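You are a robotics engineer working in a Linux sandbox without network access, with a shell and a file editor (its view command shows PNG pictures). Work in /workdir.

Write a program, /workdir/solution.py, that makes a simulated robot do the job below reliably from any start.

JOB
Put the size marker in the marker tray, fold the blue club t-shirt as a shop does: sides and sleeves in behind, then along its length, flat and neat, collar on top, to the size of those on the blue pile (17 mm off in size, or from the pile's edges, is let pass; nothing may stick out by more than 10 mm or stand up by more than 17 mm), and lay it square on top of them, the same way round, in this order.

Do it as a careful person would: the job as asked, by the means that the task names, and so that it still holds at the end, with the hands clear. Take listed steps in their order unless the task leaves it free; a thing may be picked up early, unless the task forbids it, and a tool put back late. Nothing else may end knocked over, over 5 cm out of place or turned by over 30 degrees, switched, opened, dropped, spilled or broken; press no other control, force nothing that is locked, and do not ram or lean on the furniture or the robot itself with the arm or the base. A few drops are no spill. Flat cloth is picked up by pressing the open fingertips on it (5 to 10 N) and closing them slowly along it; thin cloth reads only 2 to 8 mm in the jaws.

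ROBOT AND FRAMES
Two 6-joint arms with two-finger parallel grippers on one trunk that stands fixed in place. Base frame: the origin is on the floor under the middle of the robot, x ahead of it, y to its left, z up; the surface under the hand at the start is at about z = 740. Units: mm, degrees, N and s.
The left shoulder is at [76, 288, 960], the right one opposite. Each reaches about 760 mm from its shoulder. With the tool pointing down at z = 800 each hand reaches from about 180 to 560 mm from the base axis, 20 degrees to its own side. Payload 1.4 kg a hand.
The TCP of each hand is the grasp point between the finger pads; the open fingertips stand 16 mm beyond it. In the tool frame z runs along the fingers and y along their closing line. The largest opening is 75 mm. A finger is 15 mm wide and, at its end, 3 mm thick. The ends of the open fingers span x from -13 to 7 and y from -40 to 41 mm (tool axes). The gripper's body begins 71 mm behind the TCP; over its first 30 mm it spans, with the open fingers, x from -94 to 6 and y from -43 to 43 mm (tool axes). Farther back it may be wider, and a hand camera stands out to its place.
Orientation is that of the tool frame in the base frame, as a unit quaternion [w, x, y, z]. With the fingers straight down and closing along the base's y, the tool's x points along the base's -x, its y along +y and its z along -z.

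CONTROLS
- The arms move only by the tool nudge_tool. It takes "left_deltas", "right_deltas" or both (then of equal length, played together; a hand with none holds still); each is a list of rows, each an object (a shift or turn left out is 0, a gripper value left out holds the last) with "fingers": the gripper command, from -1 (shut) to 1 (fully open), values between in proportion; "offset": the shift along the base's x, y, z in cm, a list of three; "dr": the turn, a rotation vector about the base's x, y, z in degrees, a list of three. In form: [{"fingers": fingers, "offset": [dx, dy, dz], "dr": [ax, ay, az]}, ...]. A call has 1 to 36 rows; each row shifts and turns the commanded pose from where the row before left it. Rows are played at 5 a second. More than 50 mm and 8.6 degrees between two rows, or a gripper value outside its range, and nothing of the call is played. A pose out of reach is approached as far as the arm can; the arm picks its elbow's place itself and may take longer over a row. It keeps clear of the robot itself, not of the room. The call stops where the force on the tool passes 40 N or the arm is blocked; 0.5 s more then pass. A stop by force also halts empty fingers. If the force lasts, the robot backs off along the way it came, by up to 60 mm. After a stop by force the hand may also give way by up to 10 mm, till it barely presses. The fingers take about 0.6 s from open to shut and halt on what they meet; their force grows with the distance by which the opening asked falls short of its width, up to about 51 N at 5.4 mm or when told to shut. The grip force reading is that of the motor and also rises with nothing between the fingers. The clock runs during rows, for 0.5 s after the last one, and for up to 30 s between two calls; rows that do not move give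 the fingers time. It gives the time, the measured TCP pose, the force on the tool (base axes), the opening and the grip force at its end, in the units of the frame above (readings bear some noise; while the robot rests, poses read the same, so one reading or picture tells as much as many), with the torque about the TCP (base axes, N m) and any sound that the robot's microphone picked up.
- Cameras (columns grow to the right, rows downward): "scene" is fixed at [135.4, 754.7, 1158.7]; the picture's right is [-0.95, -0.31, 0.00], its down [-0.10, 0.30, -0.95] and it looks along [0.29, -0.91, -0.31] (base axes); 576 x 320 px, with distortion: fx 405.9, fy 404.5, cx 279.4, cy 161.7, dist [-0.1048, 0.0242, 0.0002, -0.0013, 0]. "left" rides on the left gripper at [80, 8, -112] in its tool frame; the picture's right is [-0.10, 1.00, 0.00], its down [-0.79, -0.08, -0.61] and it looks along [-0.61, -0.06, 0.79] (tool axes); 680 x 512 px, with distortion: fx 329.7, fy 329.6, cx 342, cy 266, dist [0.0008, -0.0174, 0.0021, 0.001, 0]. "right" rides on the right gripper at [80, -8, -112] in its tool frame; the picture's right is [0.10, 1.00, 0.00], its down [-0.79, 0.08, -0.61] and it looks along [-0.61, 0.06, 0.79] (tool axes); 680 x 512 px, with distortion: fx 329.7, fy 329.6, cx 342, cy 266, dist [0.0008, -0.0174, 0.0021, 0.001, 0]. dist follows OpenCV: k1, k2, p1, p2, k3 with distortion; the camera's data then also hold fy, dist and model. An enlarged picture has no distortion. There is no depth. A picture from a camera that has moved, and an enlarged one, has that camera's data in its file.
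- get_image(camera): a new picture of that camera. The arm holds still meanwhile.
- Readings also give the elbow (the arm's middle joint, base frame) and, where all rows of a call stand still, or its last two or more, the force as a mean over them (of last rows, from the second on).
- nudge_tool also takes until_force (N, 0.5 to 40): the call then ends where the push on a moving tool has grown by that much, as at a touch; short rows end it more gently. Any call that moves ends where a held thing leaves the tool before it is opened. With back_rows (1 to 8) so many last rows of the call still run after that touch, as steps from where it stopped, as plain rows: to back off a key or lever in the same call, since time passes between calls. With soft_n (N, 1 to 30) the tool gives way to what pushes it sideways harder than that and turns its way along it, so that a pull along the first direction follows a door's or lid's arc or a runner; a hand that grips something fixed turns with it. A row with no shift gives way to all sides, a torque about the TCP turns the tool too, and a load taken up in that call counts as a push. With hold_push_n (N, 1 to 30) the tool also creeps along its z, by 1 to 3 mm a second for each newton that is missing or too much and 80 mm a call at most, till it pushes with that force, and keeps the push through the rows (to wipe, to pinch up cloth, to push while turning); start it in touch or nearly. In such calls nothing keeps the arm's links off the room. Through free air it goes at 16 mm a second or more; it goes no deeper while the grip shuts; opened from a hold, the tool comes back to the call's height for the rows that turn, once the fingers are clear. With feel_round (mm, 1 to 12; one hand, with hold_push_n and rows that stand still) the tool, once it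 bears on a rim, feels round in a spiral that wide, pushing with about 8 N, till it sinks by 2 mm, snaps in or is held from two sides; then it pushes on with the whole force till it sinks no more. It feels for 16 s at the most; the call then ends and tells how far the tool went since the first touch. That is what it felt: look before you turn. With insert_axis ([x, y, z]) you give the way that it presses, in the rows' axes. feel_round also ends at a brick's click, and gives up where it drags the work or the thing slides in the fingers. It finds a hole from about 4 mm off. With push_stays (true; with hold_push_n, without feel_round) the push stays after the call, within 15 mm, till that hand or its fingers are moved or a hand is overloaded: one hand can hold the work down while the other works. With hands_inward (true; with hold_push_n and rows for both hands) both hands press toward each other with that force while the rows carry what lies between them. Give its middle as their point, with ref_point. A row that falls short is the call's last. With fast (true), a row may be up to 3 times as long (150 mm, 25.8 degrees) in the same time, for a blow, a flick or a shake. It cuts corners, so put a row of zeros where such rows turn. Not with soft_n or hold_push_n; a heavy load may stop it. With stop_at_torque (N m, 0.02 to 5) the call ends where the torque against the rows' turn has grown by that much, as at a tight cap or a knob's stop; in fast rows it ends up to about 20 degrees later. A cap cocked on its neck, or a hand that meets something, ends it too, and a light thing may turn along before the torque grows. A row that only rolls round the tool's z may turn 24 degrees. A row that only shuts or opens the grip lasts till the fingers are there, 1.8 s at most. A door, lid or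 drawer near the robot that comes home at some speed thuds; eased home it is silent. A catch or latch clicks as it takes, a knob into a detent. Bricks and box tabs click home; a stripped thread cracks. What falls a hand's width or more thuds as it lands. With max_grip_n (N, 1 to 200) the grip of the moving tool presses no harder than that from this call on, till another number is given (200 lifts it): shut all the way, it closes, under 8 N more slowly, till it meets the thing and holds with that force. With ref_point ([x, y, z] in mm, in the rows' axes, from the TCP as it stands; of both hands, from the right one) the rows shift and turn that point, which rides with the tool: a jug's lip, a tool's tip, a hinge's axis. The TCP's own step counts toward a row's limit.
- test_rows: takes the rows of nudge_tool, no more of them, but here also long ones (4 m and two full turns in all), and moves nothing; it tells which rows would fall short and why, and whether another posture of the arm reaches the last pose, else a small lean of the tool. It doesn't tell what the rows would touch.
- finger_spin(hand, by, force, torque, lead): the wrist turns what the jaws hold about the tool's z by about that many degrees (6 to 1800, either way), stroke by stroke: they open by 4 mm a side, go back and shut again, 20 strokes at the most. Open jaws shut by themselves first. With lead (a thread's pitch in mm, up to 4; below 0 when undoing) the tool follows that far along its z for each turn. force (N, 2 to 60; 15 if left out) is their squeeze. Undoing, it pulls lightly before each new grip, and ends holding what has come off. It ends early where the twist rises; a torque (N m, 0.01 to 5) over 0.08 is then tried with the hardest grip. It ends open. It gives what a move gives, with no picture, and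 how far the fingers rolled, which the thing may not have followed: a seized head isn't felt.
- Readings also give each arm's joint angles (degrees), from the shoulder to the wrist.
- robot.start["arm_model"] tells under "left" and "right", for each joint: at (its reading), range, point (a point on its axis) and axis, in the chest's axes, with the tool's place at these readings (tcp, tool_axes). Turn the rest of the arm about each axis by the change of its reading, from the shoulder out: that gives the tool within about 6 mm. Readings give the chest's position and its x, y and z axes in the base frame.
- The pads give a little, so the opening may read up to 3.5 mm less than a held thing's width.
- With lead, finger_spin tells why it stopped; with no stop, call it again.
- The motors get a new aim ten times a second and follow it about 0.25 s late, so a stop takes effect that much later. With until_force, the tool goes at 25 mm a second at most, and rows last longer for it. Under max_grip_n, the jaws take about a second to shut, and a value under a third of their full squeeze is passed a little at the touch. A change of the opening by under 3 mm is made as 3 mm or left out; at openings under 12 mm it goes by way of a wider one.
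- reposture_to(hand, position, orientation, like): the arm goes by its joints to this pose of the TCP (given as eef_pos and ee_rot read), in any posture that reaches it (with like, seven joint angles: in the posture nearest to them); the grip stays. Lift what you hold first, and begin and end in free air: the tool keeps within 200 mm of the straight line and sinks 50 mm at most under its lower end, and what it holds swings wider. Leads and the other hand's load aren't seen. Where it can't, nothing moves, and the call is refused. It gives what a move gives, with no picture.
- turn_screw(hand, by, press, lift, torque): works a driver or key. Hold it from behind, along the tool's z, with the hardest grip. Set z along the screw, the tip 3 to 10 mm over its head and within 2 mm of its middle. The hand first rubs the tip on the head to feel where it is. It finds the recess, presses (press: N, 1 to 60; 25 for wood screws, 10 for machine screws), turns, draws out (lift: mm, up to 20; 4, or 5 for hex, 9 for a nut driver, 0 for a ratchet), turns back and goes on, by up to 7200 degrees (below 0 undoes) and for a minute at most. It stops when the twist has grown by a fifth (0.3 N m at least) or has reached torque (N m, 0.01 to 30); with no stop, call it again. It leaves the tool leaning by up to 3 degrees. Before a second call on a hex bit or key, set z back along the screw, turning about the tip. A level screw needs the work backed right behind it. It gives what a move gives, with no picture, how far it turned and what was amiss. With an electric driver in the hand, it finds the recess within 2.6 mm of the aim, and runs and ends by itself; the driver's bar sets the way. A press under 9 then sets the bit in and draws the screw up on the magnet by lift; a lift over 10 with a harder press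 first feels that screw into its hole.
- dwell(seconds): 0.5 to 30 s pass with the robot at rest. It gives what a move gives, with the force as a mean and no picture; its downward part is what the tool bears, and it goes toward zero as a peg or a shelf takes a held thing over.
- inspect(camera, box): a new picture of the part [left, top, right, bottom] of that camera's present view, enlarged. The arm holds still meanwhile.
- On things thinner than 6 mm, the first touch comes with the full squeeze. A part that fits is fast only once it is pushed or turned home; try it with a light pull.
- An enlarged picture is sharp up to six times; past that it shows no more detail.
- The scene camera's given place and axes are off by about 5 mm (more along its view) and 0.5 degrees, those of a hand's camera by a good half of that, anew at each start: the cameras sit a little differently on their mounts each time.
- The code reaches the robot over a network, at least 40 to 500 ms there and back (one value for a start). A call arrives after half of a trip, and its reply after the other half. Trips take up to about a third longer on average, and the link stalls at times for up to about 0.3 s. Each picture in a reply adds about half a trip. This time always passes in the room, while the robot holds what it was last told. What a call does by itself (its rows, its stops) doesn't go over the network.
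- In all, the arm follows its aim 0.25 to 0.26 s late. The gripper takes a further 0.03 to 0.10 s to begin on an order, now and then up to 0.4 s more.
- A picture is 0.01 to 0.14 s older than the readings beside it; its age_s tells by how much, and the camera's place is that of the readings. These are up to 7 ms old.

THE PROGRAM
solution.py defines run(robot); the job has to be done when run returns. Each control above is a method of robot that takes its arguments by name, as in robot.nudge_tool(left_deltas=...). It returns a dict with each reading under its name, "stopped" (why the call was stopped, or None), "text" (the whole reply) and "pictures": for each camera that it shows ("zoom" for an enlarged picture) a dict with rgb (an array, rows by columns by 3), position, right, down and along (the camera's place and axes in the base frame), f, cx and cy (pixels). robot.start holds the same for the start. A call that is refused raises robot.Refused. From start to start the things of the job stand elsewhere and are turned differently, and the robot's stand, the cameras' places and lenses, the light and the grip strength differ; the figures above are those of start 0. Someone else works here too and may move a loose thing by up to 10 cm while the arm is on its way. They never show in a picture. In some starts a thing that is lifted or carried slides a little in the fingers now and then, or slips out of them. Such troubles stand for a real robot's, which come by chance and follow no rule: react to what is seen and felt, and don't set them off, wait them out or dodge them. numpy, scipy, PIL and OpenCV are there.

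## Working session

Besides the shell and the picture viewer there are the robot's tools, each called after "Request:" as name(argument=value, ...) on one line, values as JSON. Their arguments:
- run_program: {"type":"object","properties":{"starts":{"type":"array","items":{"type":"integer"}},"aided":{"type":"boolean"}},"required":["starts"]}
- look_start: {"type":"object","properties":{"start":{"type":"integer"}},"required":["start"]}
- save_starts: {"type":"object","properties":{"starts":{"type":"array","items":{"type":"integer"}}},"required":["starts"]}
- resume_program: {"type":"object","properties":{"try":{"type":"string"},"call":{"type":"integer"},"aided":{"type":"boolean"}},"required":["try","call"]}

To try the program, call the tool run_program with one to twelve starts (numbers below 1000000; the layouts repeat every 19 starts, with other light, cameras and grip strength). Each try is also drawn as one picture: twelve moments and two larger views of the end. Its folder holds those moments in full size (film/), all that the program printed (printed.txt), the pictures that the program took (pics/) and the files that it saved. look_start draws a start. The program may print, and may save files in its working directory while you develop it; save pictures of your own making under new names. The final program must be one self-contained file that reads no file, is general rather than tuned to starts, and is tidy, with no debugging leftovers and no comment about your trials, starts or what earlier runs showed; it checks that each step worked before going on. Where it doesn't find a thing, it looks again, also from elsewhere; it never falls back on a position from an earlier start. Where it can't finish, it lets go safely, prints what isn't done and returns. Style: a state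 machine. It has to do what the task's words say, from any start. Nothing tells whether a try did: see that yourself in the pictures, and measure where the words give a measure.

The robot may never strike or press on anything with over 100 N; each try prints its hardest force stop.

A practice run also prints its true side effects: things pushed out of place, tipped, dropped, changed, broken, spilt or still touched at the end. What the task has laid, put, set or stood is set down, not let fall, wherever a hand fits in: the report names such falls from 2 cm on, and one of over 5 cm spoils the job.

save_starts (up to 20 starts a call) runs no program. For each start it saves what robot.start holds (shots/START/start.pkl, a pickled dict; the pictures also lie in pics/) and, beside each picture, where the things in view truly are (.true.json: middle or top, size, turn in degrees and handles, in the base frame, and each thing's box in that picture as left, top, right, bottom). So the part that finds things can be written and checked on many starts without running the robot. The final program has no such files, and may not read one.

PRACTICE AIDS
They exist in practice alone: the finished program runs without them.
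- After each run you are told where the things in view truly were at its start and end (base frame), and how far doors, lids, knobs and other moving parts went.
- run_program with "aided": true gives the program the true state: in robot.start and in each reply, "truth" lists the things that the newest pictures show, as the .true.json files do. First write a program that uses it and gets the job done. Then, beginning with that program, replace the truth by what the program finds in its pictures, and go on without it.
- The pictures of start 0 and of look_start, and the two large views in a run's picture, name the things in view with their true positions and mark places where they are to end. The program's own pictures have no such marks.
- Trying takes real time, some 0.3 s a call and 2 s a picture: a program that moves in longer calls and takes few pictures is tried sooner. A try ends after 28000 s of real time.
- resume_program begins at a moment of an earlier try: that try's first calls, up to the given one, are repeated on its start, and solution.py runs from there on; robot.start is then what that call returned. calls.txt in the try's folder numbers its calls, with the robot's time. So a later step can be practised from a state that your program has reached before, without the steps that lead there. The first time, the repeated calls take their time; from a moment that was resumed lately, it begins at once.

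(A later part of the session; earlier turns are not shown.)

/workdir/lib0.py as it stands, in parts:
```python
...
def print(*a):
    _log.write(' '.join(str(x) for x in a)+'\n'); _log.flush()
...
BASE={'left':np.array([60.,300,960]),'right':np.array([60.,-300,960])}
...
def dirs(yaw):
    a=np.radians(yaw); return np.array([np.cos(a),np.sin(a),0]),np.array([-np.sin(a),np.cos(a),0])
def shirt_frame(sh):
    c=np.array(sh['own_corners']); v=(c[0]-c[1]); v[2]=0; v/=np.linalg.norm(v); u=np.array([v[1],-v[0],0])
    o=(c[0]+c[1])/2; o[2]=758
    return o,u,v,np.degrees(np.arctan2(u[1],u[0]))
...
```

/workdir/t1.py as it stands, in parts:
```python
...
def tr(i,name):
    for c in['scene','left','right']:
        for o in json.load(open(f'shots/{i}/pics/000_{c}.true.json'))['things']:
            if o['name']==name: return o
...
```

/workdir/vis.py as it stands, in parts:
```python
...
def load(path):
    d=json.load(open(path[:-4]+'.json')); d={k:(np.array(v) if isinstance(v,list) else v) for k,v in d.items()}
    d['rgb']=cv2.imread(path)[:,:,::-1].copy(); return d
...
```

View /workdir/tmp/a.png

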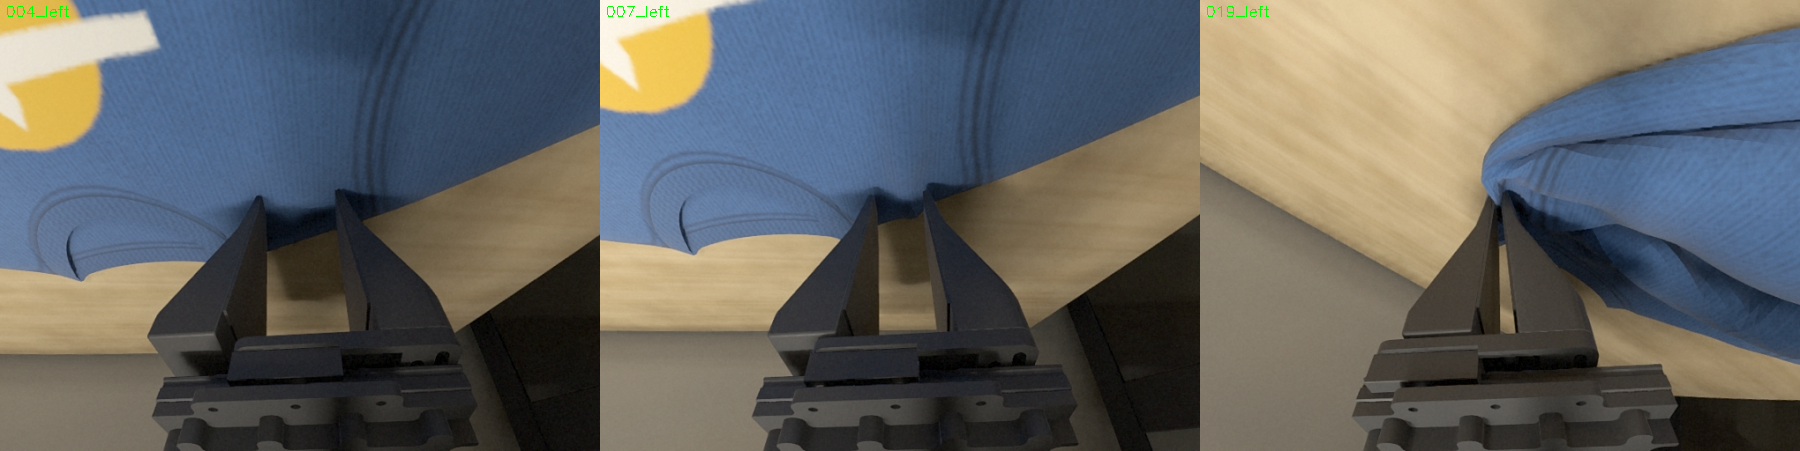

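```bash
cd /workdir; ls; cat lib0.py
```

```text
dev.py
e1.py
e2.py
e3.py
e4.py
e5.py
e6.py
kin.py
lib0.py
mk.sh
pics
runs
sheet.py
shots
show.sh
solution.py
start0
t1.py
tmp
vis.py
import numpy as np, time, cv2
from scipy.spatial.transform import Rotation as Rot
_log=open('log.txt','a')
def print(*a):
    _log.write(' '.join(str(x) for x in a)+'\n'); _log.flush()
DOWN=Rot.from_matrix(np.diag([-1.,1,-1]))
def ori(yaw=0,tilt=0,spin=0):
    """tool leaning by tilt toward the heading yaw; spin about own axis (ccw from above)"""
    return Rot.from_euler('z',yaw,degrees=True)*Rot.from_euler('y',-tilt,degrees=True)*Rot.from_euler('z',spin,degrees=True)*DOWN
class Rig:
    def __init__(s,robot):
        s.r=robot; s.last=robot.start if 'left_eef_pos' in robot.start else robot.dwell(seconds=0.5)
    def pos(s,h): return np.array(s.last[h+'_eef_pos'],float)
    def rot(s,h):
        q=s.last[h+'_ee_rot']; return Rot.from_quat([q[1],q[2],q[3],q[0]])
    def nudge(s,tag='',**kw):
        t=time.time()
        s.last=r=s.r.nudge_tool(**kw)
        msg=f"[{tag}] t={r['time_s']} rt={time.time()-t:.1f} stop={(r['stopped'] or '')[:70]}"
        for h in ('left','right'):
            if h+'_deltas' in kw: msg+=f" | {h[0]} {r[h+'_eef_pos']} F{r[h+'_ft_force']} w{r[h+'_gripper_width']} g{r[h+'_grip_force']}"
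        print(msg)
        for l in r['text'].split('\n'):
            if not(l.startswith(('left_','right_','chest','time_s','stopped in')) or 'allow a turn' in l or 'stops so far' in l): print('     !',l[:160])
        return r
    def path(s,tag='',step=25,astep=6,hold=0,**ways):
        """ways: hand -> list of (pos, rot or None, fingers or None)"""
        kw={k:ways.pop(k) for k in list(ways) if k not in('left','right')}
        cur={h:(s.pos(h),s.rot(h)) for h in ways}; rows={h:[] for h in ways}
        for i in range(len(next(iter(ways.values())))):
            d={}
            for h in ways:
                p,R,f=(list(ways[h][i])+[None,None])[:3]
                p=np.array(p,float); R=cur[h][1] if R is None else R
                d[h]=(p-cur[h][0],np.degrees((R*cur[h][1].inv()).as_rotvec()),f); cur[h]=(p,R)
            n=int(np.ceil(max(max(np.linalg.norm(a)/step,np.linalg.norm(b)/astep,1) for a,b,f in d.values())))
            for h,(a,b,f) in d.items():
                row={'offset':list(a/10/n),'dr':list(b/n)}
                if f is not None: row['fingers']=f
                rows[h]+=[row]*n
        for h in rows: rows[h]+=[{'offset':[0,0,0]}]*hold
        N=len(next(iter(rows.values())))
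        for k in range(0,N,36):
            r=s.nudge(tag,**{h+'_deltas':v[k:k+36] for h,v in rows.items()},**kw)
            if r['stopped']: break
        return r
    def pic(s,cam):
        r=s.r.get_image(camera=cam)
        for o in r.get('truth') or []:
            if o['name']=='blue club t-shirt':
                m='   truth '+' '.join(f"{k}={np.array(v).astype(int).tolist() if k!='lies_open' else v}" for k,v in o.items() if k not in('name','corners')); s.sh=o
                if m!=getattr(s,'m',''): print(m)
                s.m=m
        return r['pictures'][cam]
def truth(r,name):
    return [o for o in r['truth'] if o['name']==name][0]
def fing(w): return float(np.clip(w/37.5-1,-1,1))

def pinch(g,hands,w,n=4,push=7,wait=4):
    rows=[{'fingers':fing(w)}]*wait+[{'fingers':fing(x)} for x in np.linspace(w,0,n+1)[1:]]
    return g.nudge('pinch',**{h+'_deltas':rows for h in hands},hold_push_n=push)
UP=np.array([0,0,1.])

BASE={'left':np.array([60.,300,960]),'right':np.array([60.,-300,960])}
LIM=np.array([[-88,118],[2,175],[-88,88],[2,178],[-118,118]])
def ik(h,p,R):
    """joint angles 1..6 (deg) and margin to limits"""
    M=R.as_matrix(); xt,yt,zt=M.T
    W=np.asarray(p)-166.3*zt-44*xt-BASE[h]
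    phi=np.arctan2(W[1],W[0]); e=np.array([np.cos(phi),np.sin(phi),0]); n=np.cross(UP,e)
    pitch=np.arctan2(-zt[2],zt@e); l=np.cos(pitch)*e-np.sin(pitch)*UP
    q5=np.degrees(np.arcsin(np.clip(zt@n,-1,1)))
    J=W-74*l; r,z=J@e-20,J[2]; d=np.hypot(r,z); L1,L2=264,252.24
    c=(L1*L1+L2*L2-d*d)/(2*L1*L2)
    if abs(c)>1: return None,-(d-L1-L2)-20
    inner=np.degrees(np.arccos(c)); a=np.degrees(np.arccos((L1*L1+d*d-L2*L2)/(2*L1*d)))
    q2=np.degrees(np.arctan2(r,z))-a; q3=inner-13.76
    q4=np.degrees(pitch)-q2+q3-90
    k=np.cross(n,l)
    q6=np.degrees(np.arctan2(np.cross(k,xt)@zt,k@xt))
    q=np.array([q2,q3,q4,90+q5,q6])
    m=np.minimum(q-LIM[:,0],LIM[:,1]-q); m[1]=min(m[1],160-q3)
    return np.r_[np.degrees(phi),q],m.min()
def lean(h,p,spin,t,head=None):
    if head is None: d=np.asarray(p)-BASE[h]; head=np.degrees(np.arctan2(d[1],d[0]))
    return ori(head,t,spin-head)
def auto(h,p,spin,t0=0,head=None,margin=8):
    best=None
    for t in np.arange(t0,91,1.5):
        R=lean(h,p,spin,t,head); q,m=ik(h,p,R)
        if m>=margin: return R
        if best is None or m>best[0]: best=(m,R,t)
    print('   tight',h,np.round(p),round(best[0],1),best[2])
    return best[1]
def dirs(yaw):
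    a=np.radians(yaw); return np.array([np.cos(a),np.sin(a),0]),np.array([-np.sin(a),np.cos(a),0])
def shirt_frame(sh):
    c=np.array(sh['own_corners']); v=(c[0]-c[1]); v[2]=0; v/=np.linalg.norm(v); u=np.array([v[1],-v[0],0])
    o=(c[0]+c[1])/2; o[2]=758
    return o,u,v,np.degrees(np.arctan2(u[1],u[0]))
def tipshift(R):
    """TCP minus the contact point of the lower fingertip corner"""
    M=R.as_matrix(); c=[M@np.array([x,0,16.]) for x in(-9,5)]
    lo=min(c,key=lambda a:a[2]); mid=(c[0]+c[1])/2
    return -np.array([mid[0],mid[1],lo[2]])-16*UP
def level(h,p,spin,head,t0=0,margin=8):
    """pose with fingertip at p (758 = on the table), leaning toward head"""
    for t in np.arange(t0,50,1.5):
        R=lean(h,p,spin,t,head); q=p+tipshift(R)
        if min(ik(h,q,R)[1],ik(h,q+25*UP,R)[1])>=margin: break
    print('   level',h,np.round(p),'tilt',t)
    return q,R
def tip(h,p,spin,f=None,t0=0):
    R=auto(h,p,spin,t0); R=auto(h,p+tipshift(R),spin,t0)
    return (p+tipshift(R),R,f)
def spheres(h,p,R):
    q,m=ik(h,p,R)
    if q is None: return None
    phi,q2=np.radians(q[:2]); e=np.array([np.cos(phi),np.sin(phi),0]); xt,yt,zt=R.as_matrix().T
    S=BASE[h]+20*e; E=S+264*(np.sin(q2)*e+np.cos(q2)*UP); W=p-166.3*zt-44*xt
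    a=np.arctan2(-zt[2],zt@e); l=np.cos(a)*e-np.sin(a)*UP; k=np.sin(a)*e+np.cos(a)*UP; J=W-74*l
    b=q2-np.radians(q[2]-90); F=E+60*(np.sin(b)*e+np.cos(b)*UP)
    out=[]
    for A,B,r,n in[(S,E,42,7),(E,F,50,2),(F,J,38,7),(J,W,42,2),(W+45*k,W+70*k,42,2),(W,W+70*zt,34,3)]:
        out+=[np.r_[A+(B-A)*t,r] for t in np.linspace(0,1,n)]
    for x,y,z,r in[(80,0,-112,20),(40,0,-125,12),(-8,28,-86,18),(-8,-28,-86,18),(-80,28,-86,18),(-80,-28,-86,18),(-44,28,-86,18),(-44,-28,-86,18),(-80,0,-86,18),(-45,0,-50,22),(-18,0,-25,16),(-3,0,6,10)]:
        out.append(np.r_[p+x*xt+y*yt+z*zt,r])
    return np.array(out)
def gap(l,r):
    A,B=spheres('left',*l[:2]),spheres('right',*r[:2])
    if A is None or B is None: return -999
    return (np.linalg.norm(A[:,None,:3]-B[None,:,:3],axis=2)-A[:,None,3]-B[None,:,3]).min()
def posed(p,R): return p+tipshift(R),R
def pinch2(g,ws,push=7,n=3,wait=1):
    rows=lambda w:[{'fingers':fing(w)}]*wait+[{'fingers':fing(x)} for x in np.linspace(w,0,n+1)[1:]]
    return g.nudge('pinch',**{h+'_deltas':rows(w) for h,w in ws.items()},hold_push_n=push)
def both(g,tag,ws,**kw):
    gs=[round(gap(*w)) for w in ws]
    if min(gs)<30: print('   gaps',gs)
    return g.path(tag,left=[w[0] for w in ws],right=[w[1] for w in ws],**kw)
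def look(g):
    g.path('away',left=[((330,200,985),ori(0,8),1)],right=[((330,-60,985),ori(0,8),1)],step=45,astep=8)
    g.pic('scene');g.pic('left');g.pic('right')
```

```bash
cd /workdir; cat e6.py; cat vis.py; cat show.sh mk.sh sheet.py dev.py t1.py; ls runs; ls shots/0 shots/0/pics
```

```text
def run(robot):
    g=Rig(robot)
    o,u,v,yaw=shirt_frame(truth(robot.start,'blue club t-shirt'))
    w=36
    SL,SH=408,8
    pl,Rl=posed(o+SL*u+95*v,ori(yaw,40)); pr,Rr=posed(o+SH*u+95*v,ori(yaw+90,38))
    both(g,'above',[((pl+60*UP-30*u,Rl,fing(w)),(pr+50*UP-30*v,Rr,fing(30)))],step=40,astep=8)
    g.path('near',step=15,left=[(pl+8*UP,Rl)],right=[(pr+8*UP,Rr)])
    g.path('near',step=15,left=[(pl+5*UP,Rl)],right=[(pr+5*UP,Rr)])
    g.pic('left');g.pic('right')
    pinch2(g,dict(left=w,right=30))
    g.pic('left');g.pic('right')
    span=SL-SH
    def way(c,yw,f=None,tr=30,tl=25):
        a,b=dirs(yw); c=np.array(c,float)
        return tip('left',c+a*span/2,yw,f,t0=tl),tip('right',c-a*span/2,yw+90,f,t0=tr)
    c0=o+(SL+SH)/2*u+95*v
    A=35; a,b=dirs(A); C=np.array([465,95,758.]); E=C-95*b+((SL+SH)/2-225)*a
    both(g,'up',[way(c0+50*UP-25*v,yaw+2,-1,tr=40,tl=40),way(c0+170*UP-70*v-50*u,yaw+15,tr=40,tl=40),way(E+230*b+300*UP,A+5),way(E+300*b+30*a+390*UP,A+12)],step=25)
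    g.pic('scene')
    both(g,'lay',[way(E+s*b+z*UP+d*a,A+dy) for s,z,d,dy in [(295,340,20,10),(260,270,5,5),(200,195,0,0),(130,125,0,0)]],step=20)
    g.pic('scene')
    both(g,'lay',[way(E+s*b+z*UP,A) for s,z in [(60,60),(10,18),(0,10)]],step=15)
    g.pic('scene');g.pic('left');g.pic('right')
    both(g,'open',[way(E+10*UP,A,fing(25))]*2+[way(E-8*b+25*UP,A),way(E-10*b+70*UP,A)],step=12)
    look(g)
import numpy as np, cv2, json, pickle
def load(path):
    d=json.load(open(path[:-4]+'.json')); d={k:(np.array(v) if isinstance(v,list) else v) for k,v in d.items()}
    d['rgb']=cv2.imread(path)[:,:,::-1].copy(); return d
def project(c,P):
    P=np.asarray(P,float); Q=P-c['position']
    z=Q@c['along']; x=Q@c['right']/z; y=Q@c['down']/z
    d=c.get('dist'); r2=x*x+y*y
    if d is not None:
        k=1+d[0]*r2+d[1]*r2**2+d[4]*r2**3
        x,y=x*k+2*d[2]*x*y+d[3]*(r2+2*x*x), y*k+d[2]*(r2+2*y*y)+2*d[3]*x*y
    uv=np.stack([c['f']*x+c['cx'],c.get('fy',c['f'])*y+c['cy']],-1)
    uv[(z<=1)|(r2>2.2)]=-1e4
    return uv
def top(c,z=742,xr=(100,900),yr=(-700,600),s=1.0):
    xs=np.arange(xr[1],xr[0],-s); ys=np.arange(yr[1],yr[0],-s)
    X,Y=np.meshgrid(xs,ys,indexing='ij')
    uv=project(c,np.stack([X,Y,np.full_like(X,z)],-1)).astype(np.float32)
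    return cv2.remap(c['rgb'],uv[...,0],uv[...,1],cv2.INTER_LINEAR)
def grid(im,xr,yr,s=1.0,step=100):
    im=im.copy()
    for x in range(-1000,1500,step):
        r=int((xr[1]-x)/s)
        if 0<=r<im.shape[0]:
            im[r,::3]=(255,255,255); cv2.putText(im,str(x),(2,r-2),0,0.4,(255,255,0),1)
    for y in range(-1000,1500,step):
        c=int((yr[1]-y)/s)
        if 0<=c<im.shape[1]:
            im[::3,c]=(255,255,255); cv2.putText(im,str(y),(c+2,12),0,0.4,(255,255,0),1)
    return im
def save(p,im): cv2.imwrite(p,im[:,:,::-1])
#!/bin/bash
# show.sh nruns npics cols width
date +%T; fs=""
for r in $(ls -d runs/* | tail -$1); do echo "== $r"; cut -c1-200 $(find $r -name log.txt); grep -A12 Traceback $r/printed.txt; fs="$fs $(ls $r/pics/*.png | tail -n $2)"; done
python3 sheet.py tmp/a.png ${3:-4} ${4:-440} $fs
#!/bin/bash
cat lib0.py "$1" > solution.py
import sys,cv2,glob,numpy as np,os
# usage: sheet.py out cols w files...
out,cols,w=sys.argv[1],int(sys.argv[2]),int(sys.argv[3]); fs=sys.argv[4:]
ims=[]
for f in fs:
    im=cv2.imread(f); im=cv2.resize(im,(w,int(im.shape[0]*w/im.shape[1])),interpolation=cv2.INTER_AREA)
    im=(255*(im/255.)**0.75).astype(np.uint8)
    cv2.putText(im,os.path.basename(f)[:-4],(5,16),0,0.5,(0,255,0),1); ims.append(im)
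rows=[]
for k in range(0,len(ims),cols):
    r=ims[k:k+cols]; h=max(i.shape[0] for i in r); R=np.zeros((h,w*cols,3),np.uint8)
    for j,i in enumerate(r): R[:i.shape[0],j*w:(j+1)*w]=i
    rows.append(R)
cv2.imwrite(out,np.vstack(rows))
import os,builtins
_cwd=os.getcwd(); os.chdir('/workdir/tmp'); exec(open('/workdir/lib0.py').read()); os.chdir(_cwd)
print=builtins.print
np.set_printoptions(precision=1,suppress=True,linewidth=160)
def chain(h,p,R):
    q,m=ik(h,p,R); phi,q2=np.radians(q[:2]); e=np.array([np.cos(phi),np.sin(phi),0]); M=R.as_matrix(); zt=M[:,2]
    S=BASE[h]+20*e; E=S+264*(np.sin(q2)*e+np.cos(q2)*UP); W=p-166.3*zt-44*M[:,0]
    pitch=np.arctan2(-zt[2],zt@e); l=np.cos(pitch)*e-np.sin(pitch)*UP
    return q,S,E,W-74*l,W
from dev import *
import json
def tr(i,name):
    for c in['scene','left','right']:
        for o in json.load(open(f'shots/{i}/pics/000_{c}.true.json'))['things']:
            if o['name']==name: return o
if __name__=='__main__':
  print('hit 17',gap((np.array([629,234,775.]),ori(11,24)),(np.array([233,152,765.]),ori(101,15,0))),'hit 15',gap((np.array([673,230,762.]),ori(11,32)),(np.array([273,142,760.]),ori(101,15,0))))
  for i in range(19):
    o,u,v,yaw=shirt_frame(tr(i,'blue club t-shirt'))
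    row=[]
    for tl,trr,dy in[(42,42,0),(42,42,-12),(35,35,-12)]:
        l=posed(o+412*u+95*v,ori(yaw+dy,tl)); r=posed(o+8*u+95*v,ori(yaw+90,trr))
        row.append((round(ik('left',*l)[1]),round(ik('right',*r)[1]),round(gap(l,r))))
    print(i,round(yaw),(o+95*v)[:2],row)
002_start0
003_start15
004_start15
005_start15
005_start9
006_start15
007_start15
007_start17
008_start15
008_start17
shots/0:
pics
start.pkl

shots/0/pics:
000_left.json
000_left.png
000_left.true.json
000_right.json
000_right.png
000_right.true.json
000_scene.json
000_scene.png
000_scene.true.json
```

View /workdir/start0/pics/000_scene.png

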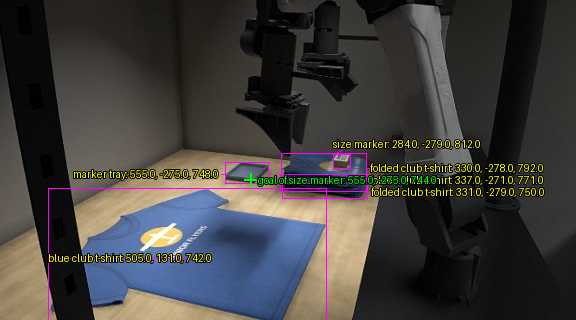

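```bash
cd /workdir; cat shots/0/pics/000_scene.true.json; ls runs/008_start15 runs/008_start15/*; cat runs/008_start15/printed.txt | head -50
```

```text
{"time_s": 0.0, "things": [{"name": "size marker", "centre": [284.0, -279.0, 812.0], "size": [60.0, 38.0, 20.0], "yaw": -88.0, "tilt": 0, "foot_top_z": [802.0, 822.0], "box": [333, 154, 350, 168]}, {"name": "tray", "top": [555.0, -275.0, 744.0], "size": [112.0, 82.0], "yaw": -90.0}, {"name": "blue club t-shirt", "centre": [505.0, 131.0, 742.0], "corners": [[621.0, -121.0, 743.0], [619.0, 384.0, 743.0], [273.0, 297.0, 742.0], [274.0, -36.0, 742.0]], "top_z": 748.0, "own_corners": [[273.0, 297.0, 742.0], [274.0, -36.0, 742.0], [621.0, -121.0, 743.0], [619.0, 384.0, 743.0]], "lies_open": 1.0, "neck": [708.0, 132.0, 742.0], "box": [48, 188, 326, 324]}, {"name": "folded club t-shirt", "centre": [330.0, -278.0, 792.0], "size": [189.0, 229.0, 21.0], "yaw": -88.0, "tilt": 0, "foot_top_z": [782.0, 802.0], "box": [281, 153, 366, 183]}, {"name": "folded club t-shirt", "centre": [337.0, -271.0, 771.0], "size": [189.0, 229.0, 21.0], "yaw": -87.0, "tilt": 0, "foot_top_z": [758.0, 783.0], "box": [280, 174, 366, 191]}, {"name": "folded club t-shirt", "centre": [331.0, -279.0, 750.0], "size": [189.0, 229.0, 21.0], "yaw": -90.0, "tilt": 0, "foot_top_z": [738.0, 762.0], "box": [282, 174, 367, 198]}, {"name": "marker tray", "centre": [555.0, -275.0, 748.0], "size": [120.0, 90.0, 16.0], "yaw": -90.0, "tilt": 0, "foot_top_z": [740.0, 756.0], "box": [225, 162, 268, 183]}]}runs/008_start15/calls.txt
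runs/008_start15/film.png
runs/008_start15/log.txt
runs/008_start15/printed.txt
runs/008_start15/solution.py

runs/008_start15:
calls.txt
film
film.png
log.txt
pics
printed.txt
solution.py

runs/008_start15/film:
00_0s.png
01_6s.png
02_15s.png
03_15s.png
04_22s.png
05_23s.png
06_28s.png
07_32s.png
08_40s.png
09_40s.png
10_40s.png
11_42s.png

runs/008_start15/pics:
000_left.json
000_left.png
000_right.json
000_right.png
000_scene.json
000_scene.png
005_left.json
005_left.png
006_right.json
006_right.png
009_left.json
009_left.png
010_right.json
010_right.png
013_scene.json
013_scene.png
015_scene.json
015_scene.png
017_scene.json
017_scene.png
018_left.json
018_left.png
019_right.json
019_right.png
023_scene.json
023_scene.png
024_left.json
024_left.png
025_right.json
025_right.png
```

```bash
cd /workdir; cat > t2.py <<'E'
from t1 import *
for i in range(19):
    sh=tr(i,'blue club t-shirt'); o,u,v,yaw=shirt_frame(sh)
    ps=[x for x in json.load(open(f'shots/{i}/pics/000_scene.true.json'))['things'] if x['name']=='folded club t-shirt']
    if not ps: ps=[tr(i,'folded club t-shirt')]
    p=max(ps,key=lambda x:x['centre'][2]); c=np.array(p['centre']); a,b=dirs(p['yaw']+90)
    t=tr(i,'marker tray')
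    fl=c+105*a+85*b; nl=c-105*a+85*b
    print(i,'hem',o[:2],'yaw',round(yaw),'ctr',(o+226*u)[:2],'pile',c[:2],p['yaw']+90,'tray',t and t['centre'][:2],'rL far/near',round(np.hypot(*(fl-BASE['left'])[:2])),round(np.hypot(*(nl-BASE['left'])[:2])))
E
python3 t2.py; ls runs/007_start15/pics; python3 sheet.py tmp/a.png 3 600 $(ls runs/007_start15/pics/*.png | tail -n 9)
```

```text
0 hem [273.5 130.5] yaw 0 ctr [499.5 131.2] pile [ 330. -278.] 2.0 tray [555.0, -275.0] rL far/near 615 522
1 hem [199.5 141. ] yaw 5 ctr [424.5 162. ] pile [ 347. -270.] 14.0 tray [555.0, -275.0] rL far/near 591 539
2 hem [180.5 131.5] yaw 0 ctr [406.5 132.2] pile [ 299. -260.] -2.0 tray [505.0, -275.0] rL far/near 591 491
3 hem [254.5 152.5] yaw -7 ctr [478.8 124.7] pile [ 337. -256.] -2.0 tray [555.0, -325.0] rL far/near 611 499
4 hem [284.   60.5] yaw 9 ctr [507.4  94.5] pile [ 373. -299.] 3.0 tray [605.0, -375.0] rL far/near 655 558
5 hem [198.  173.5] yaw -1 ctr [423.9 168.1] pile [ 300. -297.] 3.0 tray [505.0, -275.0] rL far/near 610 534
6 hem [248.  86.] yaw 21 ctr [458.3 168.8] pile [ 301. -289.] -7.0 tray [505.0, -275.0] rL far/near 628 513
7 hem [246.5 115. ] yaw 4 ctr [471.9 132. ] pile [ 340. -211.] -5.0 tray [555.0, -325.0] rL far/near 586 455
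8 hem [ 208.  -145.5] yaw 8 ctr [ 431.6 -112.9] pile [ 324. -559.] 0.0 tray None rL far/near 857 790
9 hem [270.5 134. ] yaw -7 ctr [494.6 104.8] pile [ 342. -259.] 5.0 tray [555.0, -325.0] rL far/near 600 512
10 hem [236.   49.5] yaw 6 ctr [461.   71.2] pile [ 348. -297.] -6.0 tray [555.0, -325.0] rL far/near 660 537
11 hem [261.5  35.5] yaw 20 ctr [473.6 113.4] pile [ 345. -302.] 10.0 tray [555.0, -325.0] rL far/near 624 562
12 hem [295.5  79.5] yaw 7 ctr [519.6 108.6] pile [ 346. -291.] -15.0 tray [555.0, -325.0] rL far/near 675 524
13 hem [220.  49.] yaw 4 ctr [445.4  65.3] pile [ 296. -257.] 0.0 tray [505.0, -325.0] rL far/near 582 490
14 hem [302.  13.] yaw 10 ctr [524.5  52.4] pile [ 393. -393.] -6.0 tray [605.0, -375.0] rL far/near 763 643
15 hem [279.5  53. ] yaw 12 ctr [500.9  98.5] pile [ 327. -315.] 2.0 tray [555.0, -325.0] rL far/near 643 557
16 hem [246.5 162.5] yaw 1 ctr [472.5 164.5] pile [ 319. -234.] 0.0 tray [555.0, -275.0] rL far/near 578 475
17 hem [242.5  65. ] yaw 11 ctr [464.4 107.9] pile [ 334. -285.] 8.0 tray [555.0, -325.0] rL far/near 609 539
18 hem [240.5  80. ] yaw 5 ctr [465.6  99.7] pile [ 346. -286.] 12.0 tray [555.0, -325.0] rL far/near 607 550
000_left.json
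000_left.png
000_right.json
000_right.png
000_scene.json
000_scene.png
004_left.json
004_left.png
005_right.json
005_right.png
008_left.json
008_left.png
009_right.json
009_right.png
012_scene.json
012_scene.png
013_left.json
013_left.png
014_right.json
014_right.png
016_scene.json
016_scene.png
019_scene.json
019_scene.png
020_left.json
020_left.png
021_right.json
021_right.png
023_scene.json
023_scene.png
025_scene.json
025_scene.png
026_left.json
026_left.png
027_right.json
027_right.png
```

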